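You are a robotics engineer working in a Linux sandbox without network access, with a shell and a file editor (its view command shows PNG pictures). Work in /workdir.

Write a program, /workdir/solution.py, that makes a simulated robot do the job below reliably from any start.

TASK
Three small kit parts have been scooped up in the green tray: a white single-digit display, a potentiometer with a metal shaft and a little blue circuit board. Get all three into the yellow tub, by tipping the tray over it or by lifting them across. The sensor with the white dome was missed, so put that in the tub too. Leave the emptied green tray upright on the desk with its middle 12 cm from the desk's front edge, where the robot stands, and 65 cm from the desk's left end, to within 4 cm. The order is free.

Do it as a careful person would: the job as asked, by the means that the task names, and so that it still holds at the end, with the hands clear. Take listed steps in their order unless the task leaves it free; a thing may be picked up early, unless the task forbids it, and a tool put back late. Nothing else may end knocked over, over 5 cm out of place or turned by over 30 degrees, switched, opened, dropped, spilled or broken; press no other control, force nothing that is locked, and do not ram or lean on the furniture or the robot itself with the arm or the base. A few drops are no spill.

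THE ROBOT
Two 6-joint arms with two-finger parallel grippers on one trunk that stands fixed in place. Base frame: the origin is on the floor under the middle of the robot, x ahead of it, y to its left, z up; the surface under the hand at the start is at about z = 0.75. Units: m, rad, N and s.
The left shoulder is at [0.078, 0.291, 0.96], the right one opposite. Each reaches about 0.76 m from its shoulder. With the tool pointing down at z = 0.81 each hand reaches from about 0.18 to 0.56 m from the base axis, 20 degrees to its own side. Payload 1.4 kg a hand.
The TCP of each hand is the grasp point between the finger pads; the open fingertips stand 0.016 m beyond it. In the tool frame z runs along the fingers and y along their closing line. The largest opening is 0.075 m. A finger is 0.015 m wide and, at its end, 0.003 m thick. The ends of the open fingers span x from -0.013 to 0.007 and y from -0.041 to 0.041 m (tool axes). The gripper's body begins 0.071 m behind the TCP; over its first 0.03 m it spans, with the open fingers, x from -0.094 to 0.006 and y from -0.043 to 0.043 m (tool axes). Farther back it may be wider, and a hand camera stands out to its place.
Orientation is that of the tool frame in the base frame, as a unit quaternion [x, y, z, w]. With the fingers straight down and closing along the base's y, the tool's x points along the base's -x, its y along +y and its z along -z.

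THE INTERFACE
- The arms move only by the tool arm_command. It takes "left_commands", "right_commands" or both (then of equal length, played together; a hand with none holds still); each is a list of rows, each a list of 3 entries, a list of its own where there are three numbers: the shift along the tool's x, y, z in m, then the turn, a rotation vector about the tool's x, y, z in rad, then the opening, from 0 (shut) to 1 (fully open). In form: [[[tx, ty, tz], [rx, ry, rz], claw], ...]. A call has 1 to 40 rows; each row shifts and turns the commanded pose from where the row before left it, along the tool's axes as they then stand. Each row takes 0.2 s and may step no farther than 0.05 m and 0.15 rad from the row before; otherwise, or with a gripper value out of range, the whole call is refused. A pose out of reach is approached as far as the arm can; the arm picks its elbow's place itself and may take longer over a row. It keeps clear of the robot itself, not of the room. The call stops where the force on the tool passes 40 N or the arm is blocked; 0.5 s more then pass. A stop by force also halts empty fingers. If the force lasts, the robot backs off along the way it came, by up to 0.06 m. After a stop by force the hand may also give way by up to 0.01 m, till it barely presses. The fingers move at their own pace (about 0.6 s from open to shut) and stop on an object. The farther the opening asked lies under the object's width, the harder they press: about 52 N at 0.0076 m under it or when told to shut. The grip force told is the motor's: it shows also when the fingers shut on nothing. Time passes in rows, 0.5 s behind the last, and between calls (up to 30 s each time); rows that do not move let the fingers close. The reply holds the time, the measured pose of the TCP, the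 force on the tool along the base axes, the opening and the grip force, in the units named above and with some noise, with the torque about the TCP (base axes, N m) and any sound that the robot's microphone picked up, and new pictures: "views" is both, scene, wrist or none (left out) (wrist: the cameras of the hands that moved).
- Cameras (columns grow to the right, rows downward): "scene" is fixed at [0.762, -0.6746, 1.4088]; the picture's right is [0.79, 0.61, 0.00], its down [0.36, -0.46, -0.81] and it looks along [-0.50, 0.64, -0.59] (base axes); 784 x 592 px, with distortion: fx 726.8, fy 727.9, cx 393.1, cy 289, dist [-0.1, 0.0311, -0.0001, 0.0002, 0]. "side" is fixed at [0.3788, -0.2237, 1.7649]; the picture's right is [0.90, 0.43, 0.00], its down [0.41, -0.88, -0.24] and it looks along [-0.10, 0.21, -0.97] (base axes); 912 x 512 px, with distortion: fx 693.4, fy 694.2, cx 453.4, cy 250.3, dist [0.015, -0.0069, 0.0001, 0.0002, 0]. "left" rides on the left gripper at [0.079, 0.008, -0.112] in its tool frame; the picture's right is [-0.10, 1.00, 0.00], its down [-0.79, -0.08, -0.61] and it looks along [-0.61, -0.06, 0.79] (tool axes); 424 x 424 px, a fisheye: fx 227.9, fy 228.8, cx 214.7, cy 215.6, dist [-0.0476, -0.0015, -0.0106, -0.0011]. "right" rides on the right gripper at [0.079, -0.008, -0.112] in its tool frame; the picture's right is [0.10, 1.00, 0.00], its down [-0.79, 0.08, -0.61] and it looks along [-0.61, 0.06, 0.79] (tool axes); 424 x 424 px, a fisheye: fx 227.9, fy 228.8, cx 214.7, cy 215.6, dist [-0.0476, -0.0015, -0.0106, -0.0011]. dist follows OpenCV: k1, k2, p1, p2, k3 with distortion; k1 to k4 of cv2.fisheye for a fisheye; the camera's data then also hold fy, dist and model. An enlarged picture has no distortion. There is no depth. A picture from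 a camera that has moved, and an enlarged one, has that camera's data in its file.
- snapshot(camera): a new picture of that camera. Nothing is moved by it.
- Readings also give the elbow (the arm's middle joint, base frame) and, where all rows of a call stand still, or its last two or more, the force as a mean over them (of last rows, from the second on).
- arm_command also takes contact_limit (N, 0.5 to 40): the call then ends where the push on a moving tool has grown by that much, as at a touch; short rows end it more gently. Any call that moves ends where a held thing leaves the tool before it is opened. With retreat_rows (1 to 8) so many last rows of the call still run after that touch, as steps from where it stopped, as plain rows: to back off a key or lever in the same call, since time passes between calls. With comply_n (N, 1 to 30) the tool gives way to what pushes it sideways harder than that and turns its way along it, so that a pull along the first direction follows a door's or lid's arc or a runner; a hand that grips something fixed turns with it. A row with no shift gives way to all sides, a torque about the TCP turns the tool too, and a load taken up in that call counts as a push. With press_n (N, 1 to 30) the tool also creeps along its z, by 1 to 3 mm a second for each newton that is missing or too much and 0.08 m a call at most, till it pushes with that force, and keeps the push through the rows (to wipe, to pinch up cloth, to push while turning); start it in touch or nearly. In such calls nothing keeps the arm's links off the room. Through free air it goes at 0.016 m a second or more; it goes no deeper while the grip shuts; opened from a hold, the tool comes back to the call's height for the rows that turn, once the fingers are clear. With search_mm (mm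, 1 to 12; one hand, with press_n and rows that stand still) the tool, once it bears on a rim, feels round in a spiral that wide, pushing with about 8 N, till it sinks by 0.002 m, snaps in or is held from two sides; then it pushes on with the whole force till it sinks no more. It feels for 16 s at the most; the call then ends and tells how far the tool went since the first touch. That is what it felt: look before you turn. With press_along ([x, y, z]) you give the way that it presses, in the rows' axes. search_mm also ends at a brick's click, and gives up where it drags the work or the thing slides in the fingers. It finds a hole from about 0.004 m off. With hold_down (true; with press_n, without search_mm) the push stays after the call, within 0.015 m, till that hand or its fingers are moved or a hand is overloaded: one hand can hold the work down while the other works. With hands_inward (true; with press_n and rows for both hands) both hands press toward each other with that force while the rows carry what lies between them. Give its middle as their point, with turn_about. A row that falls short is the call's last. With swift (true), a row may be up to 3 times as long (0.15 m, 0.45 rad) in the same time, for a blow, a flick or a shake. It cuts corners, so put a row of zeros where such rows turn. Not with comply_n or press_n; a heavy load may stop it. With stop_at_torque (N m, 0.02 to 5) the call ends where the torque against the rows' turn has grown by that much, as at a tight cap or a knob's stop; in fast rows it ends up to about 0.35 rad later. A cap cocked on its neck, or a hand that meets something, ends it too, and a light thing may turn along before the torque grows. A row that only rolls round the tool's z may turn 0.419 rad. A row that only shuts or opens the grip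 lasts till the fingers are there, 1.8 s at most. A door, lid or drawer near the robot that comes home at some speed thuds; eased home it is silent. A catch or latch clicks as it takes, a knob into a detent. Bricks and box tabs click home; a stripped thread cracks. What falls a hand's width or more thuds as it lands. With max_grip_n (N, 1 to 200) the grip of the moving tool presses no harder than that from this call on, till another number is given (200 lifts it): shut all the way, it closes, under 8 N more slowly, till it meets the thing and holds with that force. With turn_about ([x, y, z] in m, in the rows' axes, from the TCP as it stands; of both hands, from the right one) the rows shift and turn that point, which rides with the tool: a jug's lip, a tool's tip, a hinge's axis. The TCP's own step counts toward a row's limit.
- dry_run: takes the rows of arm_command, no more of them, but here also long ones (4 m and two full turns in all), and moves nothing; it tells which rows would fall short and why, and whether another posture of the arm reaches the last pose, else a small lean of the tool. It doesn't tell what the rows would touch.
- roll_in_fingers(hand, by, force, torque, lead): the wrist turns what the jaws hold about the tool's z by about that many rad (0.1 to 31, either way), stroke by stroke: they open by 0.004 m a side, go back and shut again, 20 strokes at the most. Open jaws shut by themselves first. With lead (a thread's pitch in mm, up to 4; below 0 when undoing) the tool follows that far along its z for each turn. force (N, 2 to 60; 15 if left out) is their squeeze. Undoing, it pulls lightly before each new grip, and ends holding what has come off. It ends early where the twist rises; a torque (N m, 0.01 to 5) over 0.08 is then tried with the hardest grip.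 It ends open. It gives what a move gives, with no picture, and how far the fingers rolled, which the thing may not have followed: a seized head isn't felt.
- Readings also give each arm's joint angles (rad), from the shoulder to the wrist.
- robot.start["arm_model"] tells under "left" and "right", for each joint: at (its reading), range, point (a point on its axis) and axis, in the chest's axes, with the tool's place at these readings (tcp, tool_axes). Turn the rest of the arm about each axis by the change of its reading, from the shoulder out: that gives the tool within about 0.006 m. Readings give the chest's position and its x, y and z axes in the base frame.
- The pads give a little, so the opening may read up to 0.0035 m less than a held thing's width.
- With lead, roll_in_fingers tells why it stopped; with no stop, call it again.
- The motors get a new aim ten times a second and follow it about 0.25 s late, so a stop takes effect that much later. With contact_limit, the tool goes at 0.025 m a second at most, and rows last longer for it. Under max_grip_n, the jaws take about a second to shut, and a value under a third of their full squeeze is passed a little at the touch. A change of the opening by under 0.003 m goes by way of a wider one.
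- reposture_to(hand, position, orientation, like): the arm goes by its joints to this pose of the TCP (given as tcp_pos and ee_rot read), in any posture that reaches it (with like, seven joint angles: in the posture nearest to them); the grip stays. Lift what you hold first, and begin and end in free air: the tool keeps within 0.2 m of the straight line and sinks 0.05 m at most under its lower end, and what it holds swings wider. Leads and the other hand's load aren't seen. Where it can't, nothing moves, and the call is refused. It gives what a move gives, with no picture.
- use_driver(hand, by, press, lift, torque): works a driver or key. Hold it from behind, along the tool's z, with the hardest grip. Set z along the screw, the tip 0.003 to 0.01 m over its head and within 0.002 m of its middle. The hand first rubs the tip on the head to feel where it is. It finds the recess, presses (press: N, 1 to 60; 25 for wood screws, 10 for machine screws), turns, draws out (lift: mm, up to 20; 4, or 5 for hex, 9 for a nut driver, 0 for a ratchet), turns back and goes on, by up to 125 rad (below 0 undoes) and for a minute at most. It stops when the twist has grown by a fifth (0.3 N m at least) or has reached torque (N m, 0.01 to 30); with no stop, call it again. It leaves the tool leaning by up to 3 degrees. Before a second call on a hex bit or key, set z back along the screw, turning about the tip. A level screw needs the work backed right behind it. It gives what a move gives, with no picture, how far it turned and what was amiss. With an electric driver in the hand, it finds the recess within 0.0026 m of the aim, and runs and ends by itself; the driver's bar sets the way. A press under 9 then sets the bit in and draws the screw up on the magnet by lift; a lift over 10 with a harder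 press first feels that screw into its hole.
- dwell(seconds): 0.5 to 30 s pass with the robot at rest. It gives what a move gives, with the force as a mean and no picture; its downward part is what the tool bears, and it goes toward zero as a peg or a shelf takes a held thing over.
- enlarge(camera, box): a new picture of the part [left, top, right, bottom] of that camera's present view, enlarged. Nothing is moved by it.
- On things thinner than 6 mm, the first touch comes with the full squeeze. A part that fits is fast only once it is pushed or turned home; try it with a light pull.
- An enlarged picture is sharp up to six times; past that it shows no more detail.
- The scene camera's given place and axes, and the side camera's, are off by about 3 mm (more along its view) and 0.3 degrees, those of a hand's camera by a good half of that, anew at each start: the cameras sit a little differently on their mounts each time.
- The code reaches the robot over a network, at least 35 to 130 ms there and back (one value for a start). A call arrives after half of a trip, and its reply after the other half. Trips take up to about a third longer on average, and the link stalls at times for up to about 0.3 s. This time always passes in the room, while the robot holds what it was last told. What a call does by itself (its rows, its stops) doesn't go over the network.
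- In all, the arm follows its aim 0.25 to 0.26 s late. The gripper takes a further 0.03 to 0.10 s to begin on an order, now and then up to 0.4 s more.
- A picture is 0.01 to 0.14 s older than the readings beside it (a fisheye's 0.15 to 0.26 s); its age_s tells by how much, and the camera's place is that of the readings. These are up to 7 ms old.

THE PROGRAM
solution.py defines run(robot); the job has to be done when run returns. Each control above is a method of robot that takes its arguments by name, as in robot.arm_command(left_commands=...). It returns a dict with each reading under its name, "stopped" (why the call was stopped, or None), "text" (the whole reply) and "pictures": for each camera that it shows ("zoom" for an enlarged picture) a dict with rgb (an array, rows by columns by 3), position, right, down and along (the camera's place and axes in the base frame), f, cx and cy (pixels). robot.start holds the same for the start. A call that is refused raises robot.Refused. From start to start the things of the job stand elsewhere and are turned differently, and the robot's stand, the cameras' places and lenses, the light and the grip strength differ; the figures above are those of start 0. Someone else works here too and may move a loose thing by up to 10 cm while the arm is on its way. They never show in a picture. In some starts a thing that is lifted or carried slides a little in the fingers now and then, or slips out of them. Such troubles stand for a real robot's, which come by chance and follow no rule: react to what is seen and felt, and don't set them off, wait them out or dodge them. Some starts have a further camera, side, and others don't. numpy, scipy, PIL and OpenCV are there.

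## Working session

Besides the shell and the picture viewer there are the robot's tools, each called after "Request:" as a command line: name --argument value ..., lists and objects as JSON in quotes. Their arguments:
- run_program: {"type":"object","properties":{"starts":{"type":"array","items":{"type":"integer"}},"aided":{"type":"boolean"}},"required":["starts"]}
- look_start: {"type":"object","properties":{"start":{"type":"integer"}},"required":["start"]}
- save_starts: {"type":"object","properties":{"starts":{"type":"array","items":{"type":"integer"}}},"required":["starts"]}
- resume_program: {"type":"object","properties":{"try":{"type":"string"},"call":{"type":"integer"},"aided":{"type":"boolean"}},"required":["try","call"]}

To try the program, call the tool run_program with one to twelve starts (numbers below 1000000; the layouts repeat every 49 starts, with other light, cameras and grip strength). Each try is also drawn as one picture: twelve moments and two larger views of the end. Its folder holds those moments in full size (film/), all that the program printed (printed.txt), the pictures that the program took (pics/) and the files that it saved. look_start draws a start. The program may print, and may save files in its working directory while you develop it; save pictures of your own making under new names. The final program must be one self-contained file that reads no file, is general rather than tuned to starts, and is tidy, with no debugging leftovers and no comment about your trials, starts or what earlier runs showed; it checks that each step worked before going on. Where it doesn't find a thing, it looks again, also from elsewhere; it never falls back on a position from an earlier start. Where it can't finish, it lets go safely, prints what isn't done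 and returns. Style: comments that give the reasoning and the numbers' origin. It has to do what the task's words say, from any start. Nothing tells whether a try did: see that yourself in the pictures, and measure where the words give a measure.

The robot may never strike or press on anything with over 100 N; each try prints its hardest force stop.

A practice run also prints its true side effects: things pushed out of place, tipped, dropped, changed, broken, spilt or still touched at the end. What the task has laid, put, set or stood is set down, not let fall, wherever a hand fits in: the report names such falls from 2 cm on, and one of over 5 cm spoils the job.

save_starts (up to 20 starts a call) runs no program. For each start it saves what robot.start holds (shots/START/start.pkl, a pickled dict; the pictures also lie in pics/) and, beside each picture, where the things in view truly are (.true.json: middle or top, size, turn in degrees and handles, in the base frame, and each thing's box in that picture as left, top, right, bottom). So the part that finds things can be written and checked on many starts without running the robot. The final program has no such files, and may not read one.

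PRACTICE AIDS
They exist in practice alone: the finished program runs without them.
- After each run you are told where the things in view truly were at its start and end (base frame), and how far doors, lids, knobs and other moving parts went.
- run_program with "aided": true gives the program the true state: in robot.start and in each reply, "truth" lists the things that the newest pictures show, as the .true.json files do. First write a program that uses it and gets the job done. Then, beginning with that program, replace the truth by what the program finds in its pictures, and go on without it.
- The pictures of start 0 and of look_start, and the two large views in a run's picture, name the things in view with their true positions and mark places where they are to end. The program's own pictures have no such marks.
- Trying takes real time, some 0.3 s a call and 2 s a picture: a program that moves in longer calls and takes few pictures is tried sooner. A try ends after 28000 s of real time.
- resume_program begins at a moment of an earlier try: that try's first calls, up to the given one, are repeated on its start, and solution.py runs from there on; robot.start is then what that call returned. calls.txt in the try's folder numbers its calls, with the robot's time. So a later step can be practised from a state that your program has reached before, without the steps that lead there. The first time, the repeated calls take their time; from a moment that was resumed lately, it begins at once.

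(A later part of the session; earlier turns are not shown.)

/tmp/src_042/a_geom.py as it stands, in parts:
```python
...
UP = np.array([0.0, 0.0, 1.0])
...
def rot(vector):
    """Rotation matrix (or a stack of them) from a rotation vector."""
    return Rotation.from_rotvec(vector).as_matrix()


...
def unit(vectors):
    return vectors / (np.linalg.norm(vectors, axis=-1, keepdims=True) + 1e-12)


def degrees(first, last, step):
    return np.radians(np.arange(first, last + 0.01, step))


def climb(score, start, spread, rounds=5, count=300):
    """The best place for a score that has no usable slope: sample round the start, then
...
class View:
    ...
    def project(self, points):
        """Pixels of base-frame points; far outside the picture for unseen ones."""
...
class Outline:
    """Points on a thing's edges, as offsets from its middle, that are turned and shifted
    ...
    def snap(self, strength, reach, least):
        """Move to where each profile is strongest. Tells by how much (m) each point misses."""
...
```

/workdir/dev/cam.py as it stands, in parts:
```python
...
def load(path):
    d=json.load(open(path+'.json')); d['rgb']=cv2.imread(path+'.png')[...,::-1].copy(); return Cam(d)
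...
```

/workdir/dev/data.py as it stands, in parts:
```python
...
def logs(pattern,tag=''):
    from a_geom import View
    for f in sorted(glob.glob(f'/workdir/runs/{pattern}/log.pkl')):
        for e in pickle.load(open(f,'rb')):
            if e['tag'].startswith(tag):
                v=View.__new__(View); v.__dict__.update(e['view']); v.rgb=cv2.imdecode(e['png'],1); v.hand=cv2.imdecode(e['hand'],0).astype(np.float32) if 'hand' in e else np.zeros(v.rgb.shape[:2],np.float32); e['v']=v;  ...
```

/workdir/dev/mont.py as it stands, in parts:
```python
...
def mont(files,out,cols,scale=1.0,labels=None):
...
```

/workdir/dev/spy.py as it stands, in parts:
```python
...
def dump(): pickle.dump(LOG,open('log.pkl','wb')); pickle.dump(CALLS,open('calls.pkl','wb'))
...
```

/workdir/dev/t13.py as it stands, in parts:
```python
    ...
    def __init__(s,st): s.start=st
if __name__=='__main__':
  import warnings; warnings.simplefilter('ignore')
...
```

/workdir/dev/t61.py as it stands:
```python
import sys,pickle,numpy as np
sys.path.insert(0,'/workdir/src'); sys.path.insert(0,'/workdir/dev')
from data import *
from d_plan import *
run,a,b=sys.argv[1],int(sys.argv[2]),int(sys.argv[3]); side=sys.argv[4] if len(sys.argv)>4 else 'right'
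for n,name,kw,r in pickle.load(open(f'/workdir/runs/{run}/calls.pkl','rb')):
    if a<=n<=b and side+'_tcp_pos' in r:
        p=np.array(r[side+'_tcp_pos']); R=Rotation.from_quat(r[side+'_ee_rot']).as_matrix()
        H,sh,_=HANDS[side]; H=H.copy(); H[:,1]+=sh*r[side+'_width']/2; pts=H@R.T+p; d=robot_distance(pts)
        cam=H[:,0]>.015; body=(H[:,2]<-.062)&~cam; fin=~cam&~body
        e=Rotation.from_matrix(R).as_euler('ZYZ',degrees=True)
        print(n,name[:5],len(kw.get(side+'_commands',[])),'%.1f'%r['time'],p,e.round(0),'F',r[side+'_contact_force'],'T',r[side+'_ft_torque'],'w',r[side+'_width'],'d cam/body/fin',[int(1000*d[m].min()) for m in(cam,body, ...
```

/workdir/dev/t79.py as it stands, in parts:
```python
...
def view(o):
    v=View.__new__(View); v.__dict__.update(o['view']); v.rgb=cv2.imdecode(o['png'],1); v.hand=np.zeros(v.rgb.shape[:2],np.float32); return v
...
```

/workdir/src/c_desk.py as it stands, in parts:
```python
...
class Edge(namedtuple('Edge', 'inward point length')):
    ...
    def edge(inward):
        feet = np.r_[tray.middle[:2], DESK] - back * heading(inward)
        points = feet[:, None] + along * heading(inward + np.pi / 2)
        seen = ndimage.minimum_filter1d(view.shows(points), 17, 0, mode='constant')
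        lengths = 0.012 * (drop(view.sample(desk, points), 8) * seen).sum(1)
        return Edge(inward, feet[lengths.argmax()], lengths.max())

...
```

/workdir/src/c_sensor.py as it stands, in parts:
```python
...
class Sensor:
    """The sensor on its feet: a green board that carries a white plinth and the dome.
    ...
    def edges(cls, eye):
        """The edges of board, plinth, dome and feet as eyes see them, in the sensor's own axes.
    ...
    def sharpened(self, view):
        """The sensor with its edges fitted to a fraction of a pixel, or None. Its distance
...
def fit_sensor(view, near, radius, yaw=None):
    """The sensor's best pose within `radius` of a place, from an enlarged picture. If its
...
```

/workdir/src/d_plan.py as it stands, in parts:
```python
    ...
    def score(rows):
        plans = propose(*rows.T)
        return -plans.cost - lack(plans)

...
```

```bash
cd /workdir/dev; head -24 ../runs/042_start1005/notes.txt | cut -c1-200; python t61.py 042_start1005 22 38 | cut -c1-150;  for s in 988 1003 991 1006 987 1025; do echo == $s; grep -E "sharp|sight|tracked|approach|TROUBLE|MOVED" ../runs/043_start$s/notes.txt | cut -c1-170; done
```

```text
  6.6 #6 survey [ 3.4 -6.3] -0.1 [ 3.3 -6.3] -0.5
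 10.2 #7   fingers 0.075 0.075
 11.3 #9   eye right True [-1.1 -0.   3.1]
 18.0 #12 inspect right yellow tub [ 2.3 -5.6] -0.4 [-1.   0.4  0.3  2.5 -0.2  0.6] [ 8. -4.  0.]
 25.4 #19 survey [ 3.4 -6.3] -0.1 [ 3.4 -6.3] -0.5
 25.4 #20   fit_sensor [ 0.725  -0.014   0.7621] 0.84
 42.3 #23   fit_sensor [ 0.7256 -0.0135  0.7621] 0.83
 42.3 #23   sharp 0.64 [ 0.7246 -0.0171  0.7658] 145.4
 42.3 #23 sight 0.83 [ 0.725  -0.0149  0.7632] 145.0
 48.0 #26   fit_sensor [ 0.725  -0.0149  0.7632] 0.53
 48.0 #26   sharp 0.58 [ 0.7237 -0.0173  0.7625] 144.5
 48.0 #26 sight 0.53 [ 0.7242 -0.0162  0.7623] 145.0
 52.9 #28 approach right 0.3  19.8 y  17 t 57 r -25 o 39.0 err [ 0.1 -0.1 -0.2] bend 0.35
 55.8 #29    MOVED motion sensor [ 0.719 -0.007  0.764] -> [ 0.723 -0.007  0.766] -35.0 6
 55.8 #29   fingers 0.0 0.0247
 57.2 #30    MOVED motion sensor [ 0.723 -0.007  0.766] -> [ 0.716 -0.009  0.78 ] -35.0 5
 64.3 #34    MOVED motion sensor [ 0.715 -0.009  0.832] -> [ 0.475 -0.033  0.885] -68.0 45
 69.6 #37    MOVED motion sensor [ 0.475 -0.033  0.885] -> [ 0.715 -0.006  0.827] -35.0 6
 74.1 #40    MOVED motion sensor [ 0.715 -0.011  0.779] -> [ 0.722 -0.008  0.765] -35.0 6
 76.2 #41   fingers 0.041 0.0406
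 84.8 #48   fit_sensor [ 0.7242 -0.0162  0.7623] 0.84
 84.8 #48   sharp 0.68 [ 0.7273 -0.0163  0.7641] 144.4
 84.8 #48 sight 0.84 [ 0.7264 -0.0164  0.7635] 144.0
 90.7 #51   fit_sensor [ 0.7264 -0.0164  0.7635] 0.53
22 dwell 0 42.3 [ 0.6453 -0.0303  0.9157] [ 24. 132.  -0.] F [-8.2, -4.3, -0.6] T [0.06, -0.01, -0.03] w 0.075 d cam/body/fin [336, 403, 415] elb 0.79
24 arm_c 12 46.8 [ 0.7035 -0.0095  0.832 ] [ 41. 119. -29.] F [-15.1, -5.6, 2.2] T [0.02, -0.06, -0.07] w 0.039 d cam/body/fin [441, 434, 460] elb 0.8
25 dwell 0 48.0 [ 0.7035 -0.0094  0.8322] [ 41. 119. -29.] F [-7.7, -3.1, 0.9] T [0.02, -0.01, -0.05] w 0.039 d cam/body/fin [441, 434, 460] elb 0.815
27 arm_c 5 51.3 [ 0.7012 -0.0131  0.8023] [ 40. 120. -28.] F [6.8, 3.0, 0.0] T [-0.02, 0.1, 0.02] w 0.039 d cam/body/fin [436, 432, 457] elb 0.841 Non
28 arm_c 5 52.9 [ 0.7133 -0.0027  0.7925] [ 40. 120. -27.] F [-13.9, -6.0, 3.9] T [0.03, -0.1, 0.07] w 0.039 d cam/body/fin [448, 444, 469] elb 0.595 
29 arm_c 5 55.8 [ 0.7139 -0.0022  0.7932] [ 40. 119. -27.] F [-9.4, -4.1, 2.4] T [0.05, -0.1, 0.03] w 0.0247 d cam/body/fin [448, 444, 475] elb 0.581 
30 arm_c 4 57.2 [ 0.7078 -0.0077  0.8094] [ 40. 120. -27.] F [9.2, 5.0, -2.5] T [-0.04, 0.07, -0.06] w 0.0247 d cam/body/fin [442, 438, 469] elb 0.719
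31 arm_c 7 59.3 [ 0.7062 -0.008   0.8615] [ 40. 120. -27.] F [-5.4, -2.2, -2.1] T [0.03, -0.03, -0.01] w 0.0247 d cam/body/fin [441, 438, 468] elb 0.6
32 dwell 0 60.5 [ 0.7064 -0.0082  0.8618] [ 41. 120. -27.] F [-1.1, -0.1, -1.4] T [0.04, -0.04, -0.01] w 0.0247 d cam/body/fin [442, 439, 468] elb 0.6
34 arm_c 14 64.3 [ 0.4754 -0.0217  0.907 ] [ 33. 164.  -1.] F [5.0, 2.4, 0.8] T [0.02, -0.02, 0.04] w 0.0247 d cam/body/fin [239, 282, 284] elb 0.843 
35 dwell 0 65.5 [ 0.4753 -0.0217  0.9071] [ 33. 164.  -1.] F [5.3, 2.0, 1.4] T [0.05, -0.03, 0.01] w 0.0247 d cam/body/fin [239, 282, 284] elb 0.843 N
37 arm_c 16 69.6 [ 0.7063 -0.006   0.8558] [ 40. 120. -27.] F [2.5, 2.6, -0.3] T [-0.03, 0.07, -0.06] w 0.0246 d cam/body/fin [441, 438, 468] elb 0.66
38 arm_c 2 70.6 [ 0.7066 -0.0086  0.8603] [ 40. 120. -27.] F [16.2, 7.0, -2.7] T [0.01, 0.08, 0.02] w 0.0246 d cam/body/fin [441, 438, 468] elb 0.677 
== 988
 45.1 #23   sharp ('0.62', array([ 4.5,  2.3, -3.3]), np.float64(1.5))
 45.1 #23 sight 0.62 [ 0.7214 -0.007   0.7622] 145.0
 50.7 #26   sharp ('0.62', array([-1.7, -1.3,  1. ]), np.float64(-0.8))
 50.7 #26 sight 0.62 [ 0.7216 -0.0087  0.762 ] 145.0
 56.5 #29    MOVED motion sensor [ 0.719 -0.007  0.764] -> [ 0.722 -0.008  0.764] -34.0 0
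 57.4 #30 approach right 0.7  27.9 y  15 t 59 r -30 o 36.8 err [ 0.3 -0.5  0.2] bend 0.36
 58.5 #32   sharp ('0.46', array([1.8, 3.1, 0.1]), np.float64(-0.2))
 58.5 #32   tracked ('0.46', array([ 1.5,  3.4, -0. ]), np.float64(-0.2))
 65.0 #36    MOVED motion sensor [ 0.72  -0.008  0.764] -> [ 0.714 -0.014  0.784] -34.0 0
 71.9 #40    MOVED motion sensor [ 0.713 -0.015  0.835] -> [0.388 0.077 0.893] -56.0 46
 77.6 #43    MOVED motion sensor [0.388 0.077 0.893] -> [ 0.716 -0.01   0.827] -34.0 1
 78.8 #44    MOVED motion sensor [ 0.716 -0.01   0.827] -> [ 0.712 -0.014  0.837] -34.0 1
 82.3 #46    MOVED motion sensor [ 0.711 -0.015  0.78 ] -> [ 0.72  -0.012  0.768] -34.0 0
 92.4 #54   sharp ('0.62', array([ 5.2,  2.6, -4.1]), np.float64(1.7))
 92.4 #54 sight 0.62 [ 0.7227 -0.0109  0.7627] 146.0
 99.0 #57   sharp ('0.62', array([-0.6, -0.8,  0.4]), np.float64(-0.4))
 99.0 #57 sight 0.62 [ 0.7223 -0.0118  0.7619] 145.0
107.2 #63 approach right 1.5  26.5 y  15 t 58 r -30 o 36.7 err [1.4 0.5 0. ] bend 0.35
108.3 #65   sharp ('0.49', array([ 8.3, 11.8, -0.6]), np.float64(-0.4))
108.3 #65   tracked ('0.49', array([ 7.3, 12.4, -0.8]), np.float64(-0.4))
108.3 #65 TROUBLE centre_on_sensor the sensor has been pushed
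== 1003
 45.9 #23   sharp ('0.55', array([ 4.2,  2.3, -2.9]), np.float64(1.8))
 45.9 #23 sight 0.55 [ 0.7166 -0.0099  0.7626] 146.0
 51.2 #26   sharp ('0.61', array([-2.3, -2.2,  1.5]), np.float64(-0.5))
 51.2 #26 sight 0.61 [ 0.7169 -0.0125  0.7621] 145.0
 56.9 #29 approach right 0.7  21.1 y  14 t 57 r -29 o 36.6 err [ 0.3 -0.2  0.6] bend 0.35
 57.9 #31   sharp ('0.47', array([ 2.2,  3.2, -0. ]), np.float64(0.8))
 57.9 #31   tracked ('0.47', array([1.4, 3.8, 0.2]), np.float64(0.8))
 64.0 #35    MOVED motion sensor [ 0.722 -0.009  0.764] -> [ 0.712 -0.013  0.782] -34.0 0
 70.9 #39    MOVED motion sensor [ 0.713 -0.013  0.834] -> [0.37  0.033 0.887] -61.0 54
 76.5 #42    MOVED motion sensor [0.37  0.033 0.887] -> [ 0.714 -0.011  0.829] -34.0 1
 77.7 #43    MOVED motion sensor [ 0.714 -0.011  0.829] -> [ 0.713 -0.015  0.835] -34.0 1
 81.0 #45    MOVED motion sensor [ 0.714 -0.017  0.78 ] -> [ 0.723 -0.013  0.768] -35.0 0
 91.0 #53   sharp ('0.56', array([ 4.,  2., -3.]), np.float64(2.0))
 91.0 #53 sight 0.56 [ 0.7189 -0.0138  0.7629] 145.0
 97.1 #56   sharp ('0.58', array([-1.6, -2.2,  0.9]), np.float64(-0.1))
 97.1 #56 sight 0.58 [ 0.7192 -0.0169  0.7619] 145.0
107.2 #64 approach right 0.9  21.4 y  15 t 57 r -28 o 39.5 err [-0.5  0.6 -0.4] bend 0.36
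108.3 #66   sharp ('0.43', array([2.1, 3.4, 0. ]), np.float64(1.3))
108.3 #66   tracked ('0.43', array([1.2, 4. , 0. ]), np.float64(1.3))
114.1 #70    MOVED motion sensor [ 0.723 -0.013  0.764] -> [ 0.728 -0.008  0.765] -20.0 7
115.5 #71    MOVED motion sensor [ 0.728 -0.008  0.765] -> [ 0.735 -0.004  0.768] -58.0 31
== 991
 47.3 #23   sharp ('0.58', array([ 5. ,  2.4, -3.9]), np.float64(1.6))
 47.3 #23 sight 0.58 [ 0.7191 -0.008   0.7623] 145.0
 53.0 #26   sharp ('0.55', array([-0.9, -1.1,  0.7]), np.float64(-0.7))
 53.0 #26 sight 0.55 [ 0.7193 -0.0093  0.762 ] 145.0
 61.8 #32 approach right 1.4  25.1 y  15 t 58 r -29 o 36.6 err [ 0.7 -1.  -0.7] bend 0.35
 62.8 #34   sharp ('0.51', array([1.7, 3. , 0. ]), np.float64(0.8))
 62.8 #34   tracked ('0.51', array([-0.1,  4.3, -0. ]), np.float64(0.8))
 68.5 #38    MOVED motion sensor [ 0.72  -0.008  0.764] -> [ 0.723 -0.006  0.766] -42.0 10
 69.9 #39    MOVED motion sensor [ 0.723 -0.006  0.766] -> [ 0.711 -0.016  0.778] -41.0 9
 76.7 #43    MOVED motion sensor [ 0.711 -0.017  0.829] -> [0.437 0.082 0.889] -58.0 36
 81.9 #46    MOVED motion sensor [0.437 0.082 0.889] -> [ 0.717 -0.007  0.826] -41.0 10
 83.1 #47    MOVED motion sensor [ 0.717 -0.007  0.826] -> [ 0.71  -0.014  0.831] -42.0 10
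 86.5 #49    MOVED motion sensor [ 0.709 -0.014  0.773] -> [ 0.72  -0.01   0.766] -42.0 10
 97.6 #57   sharp ('0.65', array([ 4.9,  2.2, -3.8]), np.float64(1.6))
 97.6 #57 sight 0.65 [ 0.7209 -0.0103  0.763 ] 141.0
102.9 #60   sharp ('0.53', array([-0.5, -0.8,  0.5]), np.float64(-1.0))
102.9 #60 sight 0.53 [ 0.721  -0.0117  0.7619] 140.0
110.5 #65 approach right 1.5  26.3 y  13 t 58 r -27 o 36.5 err [-0.3 -1.   1. ] bend 0.38
111.6 #67   sharp ('0.52', array([ 1.8,  1.6, -0.2]), np.float64(-1.7))
111.6 #67   tracked ('0.52', array([-1. ,  3.9, -0.3]), np.float64(-1.7))
118.8 #72    MOVED motion sensor [ 0.72  -0.01   0.764] -> [ 0.711 -0.014  0.784] -39.0 0
125.7 #76    MOVED motion sensor [ 0.711 -0.015  0.837] -> [0.451 0.092 0.764] 56.0 161
125.7 #76    MOVED spent cell tub [0.439 0.088 0.752] -> [0.443 0.088 0.752] -103.0 None
== 1006
 46.2 #24   sharp ('0.64', array([ 3.1,  1.4, -2.1]), np.float64(1.4))
 46.2 #24 sight 0.64 [ 0.7197 -0.0583  0.763 ] 146.0
 52.4 #27   sharp ('0.56', array([-1.4, -2. ,  1.2]), np.float64(-0.2))
 52.4 #27 sight 0.56 [ 0.72   -0.0604  0.7626] 145.0
 61.4 #33 approach right 2.4  18.2 y  26 t 56 r -21 o 39.1 err [ 2.2 -1.  -0.4] bend 0.35
 62.5 #35   sharp ('0.46', array([0.5, 1.2, 0.3]), np.float64(0.3))
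 62.5 #35   tracked ('0.46', array([-0.2,  1.5, -0.4]), np.float64(0.3))
 68.3 #39    MOVED motion sensor [ 0.72  -0.058  0.764] -> [ 0.724 -0.059  0.764] -36.0 1
 69.7 #40    MOVED motion sensor [ 0.724 -0.059  0.764] -> [ 0.714 -0.062  0.776] -34.0 12
 76.8 #44    MOVED motion sensor [ 0.715 -0.063  0.833] -> [ 0.485 -0.109  0.884] -71.0 45
 82.3 #47    MOVED motion sensor [ 0.485 -0.109  0.885] -> [ 0.719 -0.059  0.826] -34.0 12
 83.6 #48    MOVED motion sensor [ 0.719 -0.059  0.826] -> [ 0.714 -0.063  0.828] -34.0 12
 87.2 #50    MOVED motion sensor [ 0.713 -0.065  0.775] -> [ 0.722 -0.061  0.766] -34.0 12
 98.2 #58   sharp ('0.71', array([ 2.8,  1.2, -2.2]), np.float64(1.4))
 98.2 #58 sight 0.71 [ 0.7231 -0.0619  0.762 ] 149.0
104.8 #61   sharp ('0.53', array([-1. , -1.7,  0.9]), np.float64(-0.4))
104.8 #61 sight 0.53 [ 0.7232 -0.0639  0.7622] 148.0
115.6 #69 approach right 2.1  18.9 y  25 t 56 r -23 o 35.8 err [-0.  -0.4 -2.1] bend 0.36
116.7 #71   sharp None
116.7 #71   tracked None
119.3 #72    MOVED motion sensor [ 0.724 -0.062  0.764] -> [ 0.729 -0.06   0.764] -14.0 0
120.8 #73    MOVED motion sensor [ 0.729 -0.06   0.764] -> [ 0.721 -0.061  0.782] -17.0 4
127.8 #77    MOVED motion sensor [ 0.722 -0.061  0.835] -> [ 0.493 -0.107  0.886] -66.0 45
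131.4 #80    MOVED motion sensor [ 0.493 -0.107  0.886] -> [ 0.527 -0.124  0.761] -33.0 150
== 987
 46.2 #23   sharp ('0.62', array([ 6. ,  2. , -5.3]), np.float64(2.5))
 46.2 #23 sight 0.62 [ 0.7264 -0.1099  0.764 ] 146.0
 52.7 #26   sharp ('0.57', array([-3.1, -3.3,  2.4]), np.float64(-0.2))
 52.7 #26 sight 0.57 [ 0.7242 -0.1127  0.7619] 146.0
 60.7 #31 approach right 1.2   9.2 y  33 t 52 r -12 o 37.7 err [ 0.1 -0.6  1.1] bend 0.36
 61.9 #33   sharp ('0.49', array([ 1.8,  3.3, -0.2]), np.float64(0.2))
 61.9 #33   tracked ('0.49', array([ 0.6,  4. , -0.6]), np.float64(0.2))
 67.2 #36    MOVED motion sensor [ 0.719 -0.107  0.765] -> [ 0.723 -0.113  0.801] -35.0 5
 69.0 #37    MOVED motion sensor [ 0.723 -0.113  0.801] -> [ 0.716 -0.114  0.843] -34.0 4
 73.9 #40    MOVED motion sensor [ 0.716 -0.114  0.843] -> [ 0.425 -0.048  0.881] -60.0 51
 79.3 #43    MOVED motion sensor [ 0.425 -0.048  0.881] -> [ 0.707 -0.109  0.818] -35.0 3
 80.3 #44    MOVED motion sensor [ 0.707 -0.109  0.818] -> [ 0.713 -0.112  0.846] -34.0 3
 82.5 #45    MOVED motion sensor [ 0.713 -0.112  0.846] -> [ 0.717 -0.114  0.785] -35.0 3
 84.2 #46    MOVED motion sensor [ 0.717 -0.114  0.785] -> [ 0.721 -0.112  0.77 ] -35.0 4
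 94.1 #54   sharp ('0.69', array([ 3.3,  1.2, -3.3]), np.float64(1.9))
 94.1 #54 sight 0.69 [ 0.7251 -0.113   0.7629] 150.0
100.8 #57   sharp ('0.49', array([-2.4, -2.7,  1.5]), np.float64(-0.0))
100.8 #57 sight 0.49 [ 0.7247 -0.1166  0.7618] 150.0
111.5 #65 approach right 1.0   9.0 y  36 t 53 r -15 o 37.7 err [-0.3  0.2 -0.9] bend 0.35
112.6 #67   sharp ('0.50', array([ 2.4,  4.5, -0.4]), np.float64(0.3))
112.6 #67   tracked ('0.50', array([ 3.3,  4.1, -0.2]), np.float64(0.3))
120.0 #72    MOVED motion sensor [ 0.723 -0.112  0.764] -> [ 0.718 -0.119  0.785] -30.0 0
126.8 #76    MOVED motion sensor [ 0.716 -0.119  0.836] -> [ 0.425 -0.048  0.883] -64.0 51
132.4 #79    MOVED motion sensor [ 0.425 -0.048  0.883] -> [ 0.714 -0.114  0.826] -30.0 1
133.5 #80    MOVED motion sensor [ 0.714 -0.114  0.826] -> [ 0.715 -0.117  0.841] -30.0 0
137.1 #82    MOVED motion sensor [ 0.714 -0.117  0.778] -> [ 0.719 -0.115  0.765] -30.0 1
== 1025
 45.9 #23   sharp ('0.69', array([ 4.8,  1.9, -4.1]), np.float64(0.6))
 45.9 #23 sight 0.69 [ 0.7224 -0.0606  0.7622] 145.0
 52.1 #26   sharp ('0.62', array([-0.8, -1.1,  0.6]), np.float64(-0.7))
 52.1 #26 sight 0.62 [ 0.7216 -0.0612  0.7619] 144.0
 62.8 #34 approach right 2.3  14.6 y  26 t 54 r -14 o 37.8 err [ 1.2 -0.6 -1.8] bend 0.35
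 63.9 #36   sharp ('0.47', array([ 2.7,  4.6, -0.3]), np.float64(0.9))
 63.9 #36   tracked ('0.47', array([2.2, 5. , 0.2]), np.float64(0.9))
 71.0 #41    MOVED motion sensor [ 0.718 -0.056  0.768] -> [ 0.715 -0.06   0.794] -35.0 1
 72.8 #42    MOVED motion sensor [ 0.715 -0.06   0.794] -> [ 0.712 -0.061  0.841] -35.0 0
 78.0 #45    MOVED motion sensor [ 0.712 -0.061  0.841] -> [0.39  0.059 0.878] -43.0 45
 83.7 #48    MOVED motion sensor [0.39  0.059 0.878] -> [ 0.713 -0.056  0.835] -35.0 27
 84.7 #49    MOVED motion sensor [ 0.713 -0.056  0.835] -> [ 0.71  -0.061  0.838] -34.0 27
 88.6 #51    MOVED motion sensor [ 0.711 -0.062  0.785] -> [ 0.719 -0.06   0.774] -35.0 27
 90.4 #52    MOVED motion sensor [ 0.719 -0.06   0.774] -> [ 0.712 -0.055  0.767] -32.0 72
 91.6 #53    MOVED motion sensor [ 0.712 -0.055  0.767] -> [ 0.705 -0.051  0.763] 149.0 109
 98.3 #59 TROUBLE sight_sensor the sensor is not where it seemed to be
```

```bash
cd /workdir/dev; cat t86.py; cat t83.py
```

```text
from t13 import *
import warnings; warnings.simplefilter('ignore')
ims=[];lab=[]
for pat in sys.argv[1:]:
  for e in logs(pat,'final'):
    v=e['v']; p,ax=e['pose']; S=Sensor(np.r_[e['sensor'][0],e['sensor'][1]],1)
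    F=S.tracked(v); sh=F.likeness if F else 0; F=F or S
    print(e['run'],e['n'],'share %.2f'%sh,'sharp',((F.middle-S.middle)@ax*1000).round(1),'yaw %.1f'%np.degrees(F.yaw-S.yaw),'core',((F.core-p)@ax*1000).round(1),'elev %.0f'%np.degrees(np.arcsin(unit(v.position-S.middle)[2])))
    im=np.ascontiguousarray(v.rgb[...,::-1]); im=np.uint8(255*(im/255)**.6); A=rot(F.yaw*UP)
    for pts,_,w in F.edges((v.position-F.middle)[None,None]@A):
        for q in v.project(F.middle+pts[0][w[0]>0]@A.T): cv2.circle(im,tuple(np.int32(q)),2,(0,0,255),-1)
    ims.append(cv2.resize(im[::-1,::-1],(500,500))); lab.append(str(e['n']))
mont(ims[:6],'/tmp/a.png',3,1.0,lab[:6])
from t81 import *
P,use=pickle.load(open('/tmp/sens6.pkl','rb')); R=[]; sc=[]
for o in use:
    v=view(o); f=fit_sensor(v,o['near'],.008,o['yaw']+.03 if o['elev']<25 else None); m0=f.middle; l0=f.likeness; g=f.sharpened(v); s=g.likeness if g else 0; f=g or f; x=o['pose6']; u=unit(x[:3]-v.position)
    if o['dist']>.5: sc.append((np.linalg.norm(f.middle-v.position)/np.linalg.norm(np.r_[o['true'][:2],.762]-v.position)-1)*100); continue
    R.append([o['elev'],o['like'],l0,s,(m0-x[:3])@u*1000,(f.middle-x[:3])@u*1000+7*o['dist'],np.degrees(wrap(f.yaw-x[3],np.pi))])
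R=np.array(R); print('scene',np.round(sc,1),np.median(sc))
for lo,hi in((0,25),(25,50),(50,90)):
    r=R[(R[:,0]>lo)&(R[:,0]<hi)]; print(lo,len(r)); print(np.percentile(r,[0,10,50,90,100],axis=0).round(2))
```

```bash
cd /workdir/dev; cat > t87.py <<'E'
from t13 import *
import warnings; warnings.simplefilter('ignore')
import c_sensor
def draw(v,F,size=640):
    im=np.ascontiguousarray(v.rgb[...,::-1]); im=np.uint8(255*(im/255)**.6); A=rot(F.yaw*UP)
    for pts,_,w in F.edges((v.position-F.middle)[None,None]@A):
        for q in v.project(F.middle+pts[0][w[0]>0]@A.T): cv2.circle(im,tuple(np.int32(q)),2,(0,0,255),-1)
    c=np.int32(v.project(F.core)); r=int(v.focal[0]*.026/np.linalg.norm(v.position-F.core)); im=cv2.getRectSubPix(im,(2*r,2*r),tuple(map(float,c)))
    return cv2.resize(im[::-1,::-1],(size,size))
if __name__=='__main__':
  ims=[];lab=[]
  for pat,n,yaw in(('042_start1005',26,145),('043_start1005',27,145),('043_start1005',30,144),('043_start1005',48,146)):
    for e in logs(pat,'sensor'):
        if e['n']==n:
            v=e['v']; S=fit_sensor(v,e['near'],.022,np.radians(yaw)); F=S.sharpened(v)
            print(n,S.likeness,F.likeness,(F.middle-S.middle)*1000,np.linalg.norm(v.position-F.middle))
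            ims+=[draw(v,S,480),draw(v,F,480)]; lab+=['%d coarse'%n,'%d sharp'%n]
  mont(ims,'/tmp/a.png',4,1.0,lab)
E
python t87.py
```

```text
26 0.6911401198788032 0.6516041259902031 [-1.3395 -1.5403  1.0994] 0.15946796675131866
27 0.6909633933441118 0.5875478218218202 [-1.7111 -2.0974  1.287 ] 0.15901446665922614
30 0.5453026115902935 0.5402669221743731 [ 2.8464  3.4583 -0.6824] 0.16949600959837027
48 0.6617550273638848 0.49389305703169784 [-2.8526 -3.6961  2.1213] 0.15841976640949007
```

View /tmp/a.png

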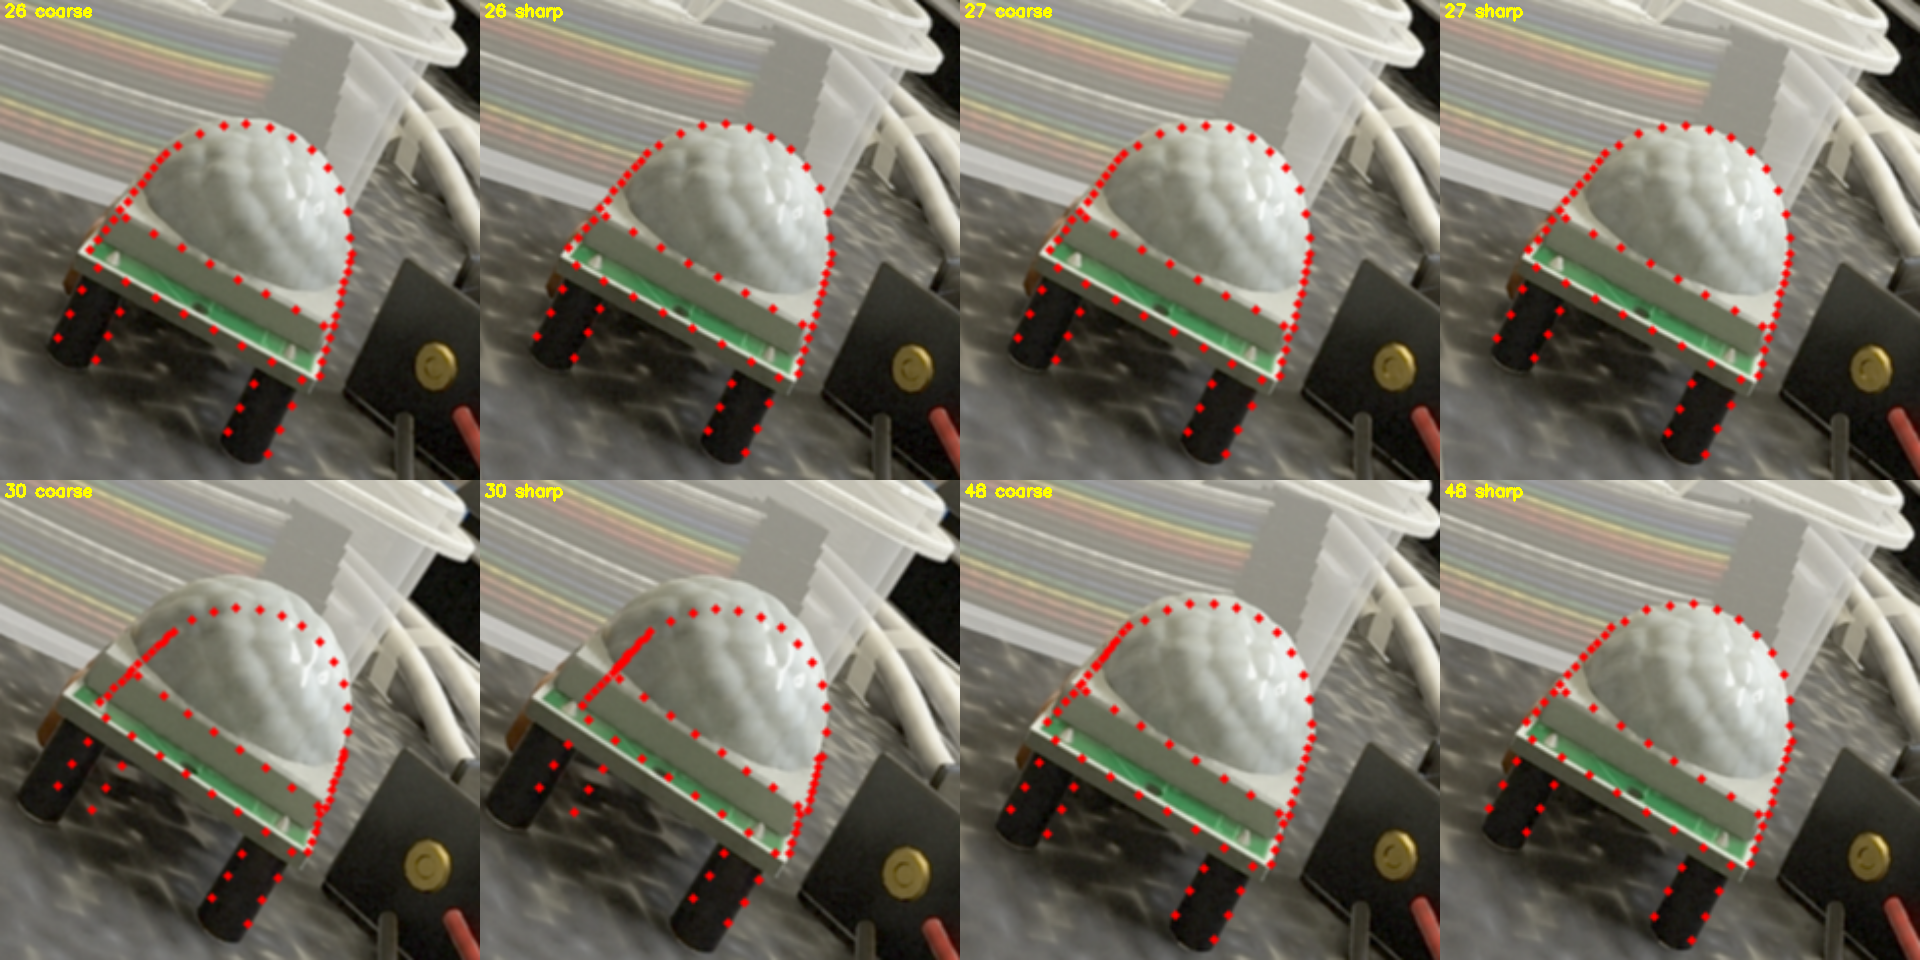

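```bash
cd /workdir/dev; nproc; cat > t88.py <<'E'
from t13 import *
import warnings; warnings.simplefilter('ignore')
from multiprocessing import Pool
def cands(self,view,offs):
        axes, sight = rot(self.yaw * UP), unit(self.middle - view.position)
        edges = self.edges((view.position - self.middle)[None, None] @ axes)
        points, across, lengths = (np.concatenate([piece[0] for piece in field]) for field in zip(*edges))
        kinds = np.repeat(np.arange(4), [edge[2].size for edge in edges])
        points[kinds == 0, :2] *= 1 - self.BORDER / 2 / np.array(self.BOARD)
        shown = lengths > 0
        normals = across[shown] @ axes.T
        outline = Outline(view, self.middle, points[shown] @ axes.T, normals, np.cross(normals, sight),
                          [0.03, 0.03, 0.1, 0.02, 0.02, 0.02])
        light = ndimage.gaussian_filter(np.sqrt(np.float32(view.rgb[..., 0])), 0.7)
        out=[]
        for farther,side in offs:
            level=unit(np.cross(sight,UP))
            outline.motion = np.r_[0, 0, 0, farther * sight+side*level]
            for reach in (0.0012, 0.0008, 0.0005, 0.0003):
                at = partial(outline.profiles, light, reach)
                step, line = at(-0.00012) - at(0.00012), at(0.0) - (at(-0.00035) + at(0.00035)) / 2
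                st=np.choose(kinds[shown, None], [line, step, abs(step), step])
                misses = outline.snap(st, reach, 0.25)
            pose=np.r_[self.middle + outline.motion[3:],self.yaw + outline.motion[2]]
            out.append(dict(off=(farther,side),pose=pose,rng=np.linalg.norm(pose[:3]-view.position),misses=misses,peak=np.nan_to_num(st).max(1),kinds=kinds[shown],w=lengths[shown],
                 lat=outline.arms@level,nl=normals@level,ver=normals@np.cross(level,sight),mot=outline.motion,sc=[Sensor.score(view,pose[None],r,False)[0] for r in(.0002,.00035,.0007)]))
        return out
E=[]
for e in logs('0[34]*'):
    if e['v'].position[2]>1.2: continue
    if e['tag']=='sensor' and e['r']>.02: E.append(e)
    elif e['tag']=='final': E.append(e)
    elif e['tag'].startswith('zoom') and e['run'][:3]=='043' and len(e['at']) and e['at'][1]==.04 and e['v'].position[2]<.81: e['tag']='final'; e['sensor']=(e['at'][0],np.radians(e['T']['motion sensor']['yaw'])); E.append(e)
def one(k):
    e=E[k]; v=e['v']; yaw=np.radians(e['T']['motion sensor']['yaw'])
    if e['T']['motion sensor'].get('tilt',0)>5: return None
    if e['tag']=='final':
        S=Sensor(np.r_[e['sensor'][0],e['sensor'][1]],1); sight=unit(S.middle-v.position); level=unit(np.cross(sight,UP))
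        spread, pose = np.c_[[level, np.cross(level, sight)], [0, 0]], np.r_[S.middle, S.yaw]
        for reach, scale in ((0.0007, 0.002), (0.00035, 0.0004)):
            pose, likeness = climb(lambda poses: S.score(v, poses, reach, False), pose, scale * spread, 3)
        S=Sensor(pose,likeness)
    else:
        gr=unit(v.position-e['near'])[2]<np.sin(np.radians(25)); S=fit_sensor(v,e['near'],.022,yaw if gr else None)
        if S.likeness<.35: return None
    C=cands(S,v,[(f,s) for f in np.arange(-.012,.0181,.006) for s in(-.001,0,.001)])
    return dict(run=e['run'],n=e['n'],tag=e['tag'],elev=np.degrees(np.arcsin(unit(v.position-S.middle)[2])),S=np.r_[S.middle,S.yaw],like=S.likeness,r0=np.linalg.norm(S.middle-v.position),C=C)
if __name__=='__main__':
    print(len(E))
    with Pool(8) as p: R=[r for r in p.map(one,range(len(E)),1) if r]
    pickle.dump(R,open('/tmp/cands.pkl','wb')); print(len(R))
E
OMP_NUM_THREADS=1 timeout 570 python t88.py
```

```text
2
115
111
```

```bash
cd /workdir/dev; cat > t89.py <<'E'
import pickle,numpy as np
np.set_printoptions(suppress=True,linewidth=220,precision=2)
R=pickle.load(open('/tmp/cands.pkl','rb'))
def share(c): return np.average(c['misses']<1e-4,weights=c['w'])
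def strong(c,k=1.0): return np.average((c['misses']<1e-4)*np.tanh(np.maximum(c['peak'],0)/k),weights=c['w'])
def sides(c,k=1.0):
    g=(c['misses']<1e-4)*np.tanh(np.maximum(c['peak'],0)/k); out=[]
    for s in(1,-1):
        w=c['w']*abs(c['nl'])*(c['lat']*s>0); out.append(np.average(g,weights=w+1e-9))
    return min(out)
def both(c): return np.sqrt(sides(c)*strong(c))
crit=dict(share=share,strong=strong,sides=sides,both=both,sc2=lambda c:c['sc'][0],sc35=lambda c:c['sc'][1])
bad={k:0 for k in crit}; marg={k:[] for k in crit}
for r in R:
    C=r['C']; rng=np.array([c['rng'] for c in C]); V={k:np.array([f(c) for c in C]) for k,f in crit.items()}
    picks={k:rng[v.argmax()] for k,v in V.items()}; ref=np.median(list(picks.values()))
    good=abs(rng-ref)<.003
    for k,v in V.items():
        bad[k]+=abs(picks[k]-ref)>.003; marg[k].append((v[good].max(),v[~good].max() if (~good).any() else 0))
    if np.ptp(list(picks.values()))>.003: print(r['run'],r['n'],r['tag'],'el %.0f'%r['elev'],'r0 %.1f'%(r['r0']*1000),{k:round(p*1000,1).item() for k,p in picks.items()},good.sum())
print(bad)
el=np.array([r['elev'] for r in R]); fin=np.array([r['tag']=='final' for r in R])
for nm,m in(('final',fin),('graze',~fin&(el<25)),('steep',~fin&(el>=25))):
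  print(nm,m.sum())
  for k in crit:
    M=np.array(marg[k])[m]; print('  ',k,'true',np.percentile(M[:,0],[0,10,50]),'false',np.percentile(M[:,1],[50,90,100]),'ratio',np.percentile(M[:,1]/M[:,0],[50,90,100]))
E
python t89.py
```

```text
035_start1025 190 sensor el 33 r0 204.1 {'share': 208.2, 'strong': 208.2, 'sides': 208.2, 'both': 208.2, 'sc2': 208.2, 'sc35': 204.5} 14
042_start1003 23 sensor el 35 r0 268.5 {'share': 273.7, 'strong': 273.7, 'sides': 273.5, 'both': 273.5, 'sc2': 273.4, 'sc35': 267.6} 17
042_start1005 23 sensor el 37 r0 261.2 {'share': 268.2, 'strong': 268.2, 'sides': 268.2, 'both': 268.2, 'sc2': 267.9, 'sc35': 261.7} 17
042_start1006 28 sensor el 20 r0 165.3 {'share': 184.4, 'strong': 163.4, 'sides': 163.4, 'both': 163.4, 'sc2': 163.1, 'sc35': 163.1} 10
043_start1005 24 sensor el 37 r0 263.2 {'share': 269.0, 'strong': 269.1, 'sides': 269.1, 'both': 269.1, 'sc2': 268.6, 'sc35': 263.8} 16
043_start1005 27 sensor el 20 r0 162.0 {'share': 178.9, 'strong': 159.3, 'sides': 159.3, 'both': 159.3, 'sc2': 159.3, 'sc35': 159.3} 10
043_start1005 30 final el 16 r0 165.0 {'share': 160.1, 'strong': 146.7, 'sides': 146.7, 'both': 146.7, 'sc2': 146.7, 'sc35': 146.7} 1
043_start1005 30 sensor el 16 r0 165.0 {'share': 169.9, 'strong': 169.9, 'sides': 147.2, 'both': 147.2, 'sc2': 159.5, 'sc35': 159.6} 3
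043_start1005 48 sensor el 21 r0 163.5 {'share': 176.1, 'strong': 158.4, 'sides': 158.7, 'both': 158.7, 'sc2': 158.6, 'sc35': 158.6} 8
043_start1006 27 sensor el 21 r0 165.0 {'share': 162.4, 'strong': 162.4, 'sides': 162.4, 'both': 162.4, 'sc2': 162.3, 'sc35': 159.4} 9
043_start1025 26 sensor el 20 r0 166.1 {'share': 164.7, 'strong': 164.7, 'sides': 164.8, 'both': 164.8, 'sc2': 164.2, 'sc35': 161.3} 11
043_start991 67 final el 6 r0 143.0 {'share': 159.6, 'strong': 144.7, 'sides': 145.7, 'both': 145.7, 'sc2': 145.7, 'sc35': 145.7} 9
{'share': np.int64(6), 'strong': np.int64(1), 'sides': np.int64(1), 'both': np.int64(1), 'sc2': np.int64(0), 'sc35': np.int64(6)}
final 33
   share true [0.47 0.48 0.54] false [0.43 0.48 0.56] ratio [0.79 0.95 1.07]
   strong true [0.39 0.39 0.48] false [0.36 0.39 0.46] ratio [0.76 0.92 0.95]
   sides true [0.25 0.33 0.47] false [0.19 0.24 0.26] ratio [0.43 0.58 0.65]
   both true [0.32 0.36 0.47] false [0.25 0.28 0.31] ratio [0.52 0.69 0.78]
   sc2 true [0.54 0.56 0.61] false [0.45 0.5  0.52] ratio [0.71 0.82 0.85]
   sc35 true [0.59 0.61 0.67] false [0.55 0.59 0.62] ratio [0.8  0.89 0.94]
graze 39
   share true [0.49 0.52 0.59] false [0.47 0.53 0.57] ratio [0.8  0.99 1.08]
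   strong true [0.4  0.47 0.55] false [0.4  0.45 0.47] ratio [0.77 0.91 1.2 ]
   sides true [0.11 0.34 0.41] false [0.14 0.2  0.37] ratio [0.33 0.54 3.51]
   both true [0.2  0.39 0.47] false [0.22 0.26 0.4 ] ratio [0.49 0.61 1.99]
   sc2 true [0.42 0.63 0.69] false [0.46 0.56 0.63] ratio [0.68 0.78 0.92]
   sc35 true [0.56 0.71 0.76] false [0.56 0.66 0.78] ratio [0.75 0.85 1.01]
steep 39
   share true [0.52 0.59 0.65] false [0.4  0.48 0.58] ratio [0.63 0.78 0.84]
   strong true [0.42 0.54 0.6 ] false [0.35 0.44 0.54] ratio [0.57 0.79 0.82]
   sides true [0.24 0.47 0.55] false [0.23 0.4  0.5 ] ratio [0.44 0.72 0.86]
   both true [0.32 0.51 0.57] false [0.28 0.42 0.51] ratio [0.49 0.71 0.84]
   sc2 true [0.52 0.67 0.72] false [0.52 0.67 0.73] ratio [0.74 0.95 1.  ]
   sc35 true [0.58 0.75 0.81] false [0.68 0.8  0.86] ratio [0.84 0.99 1.07]
```

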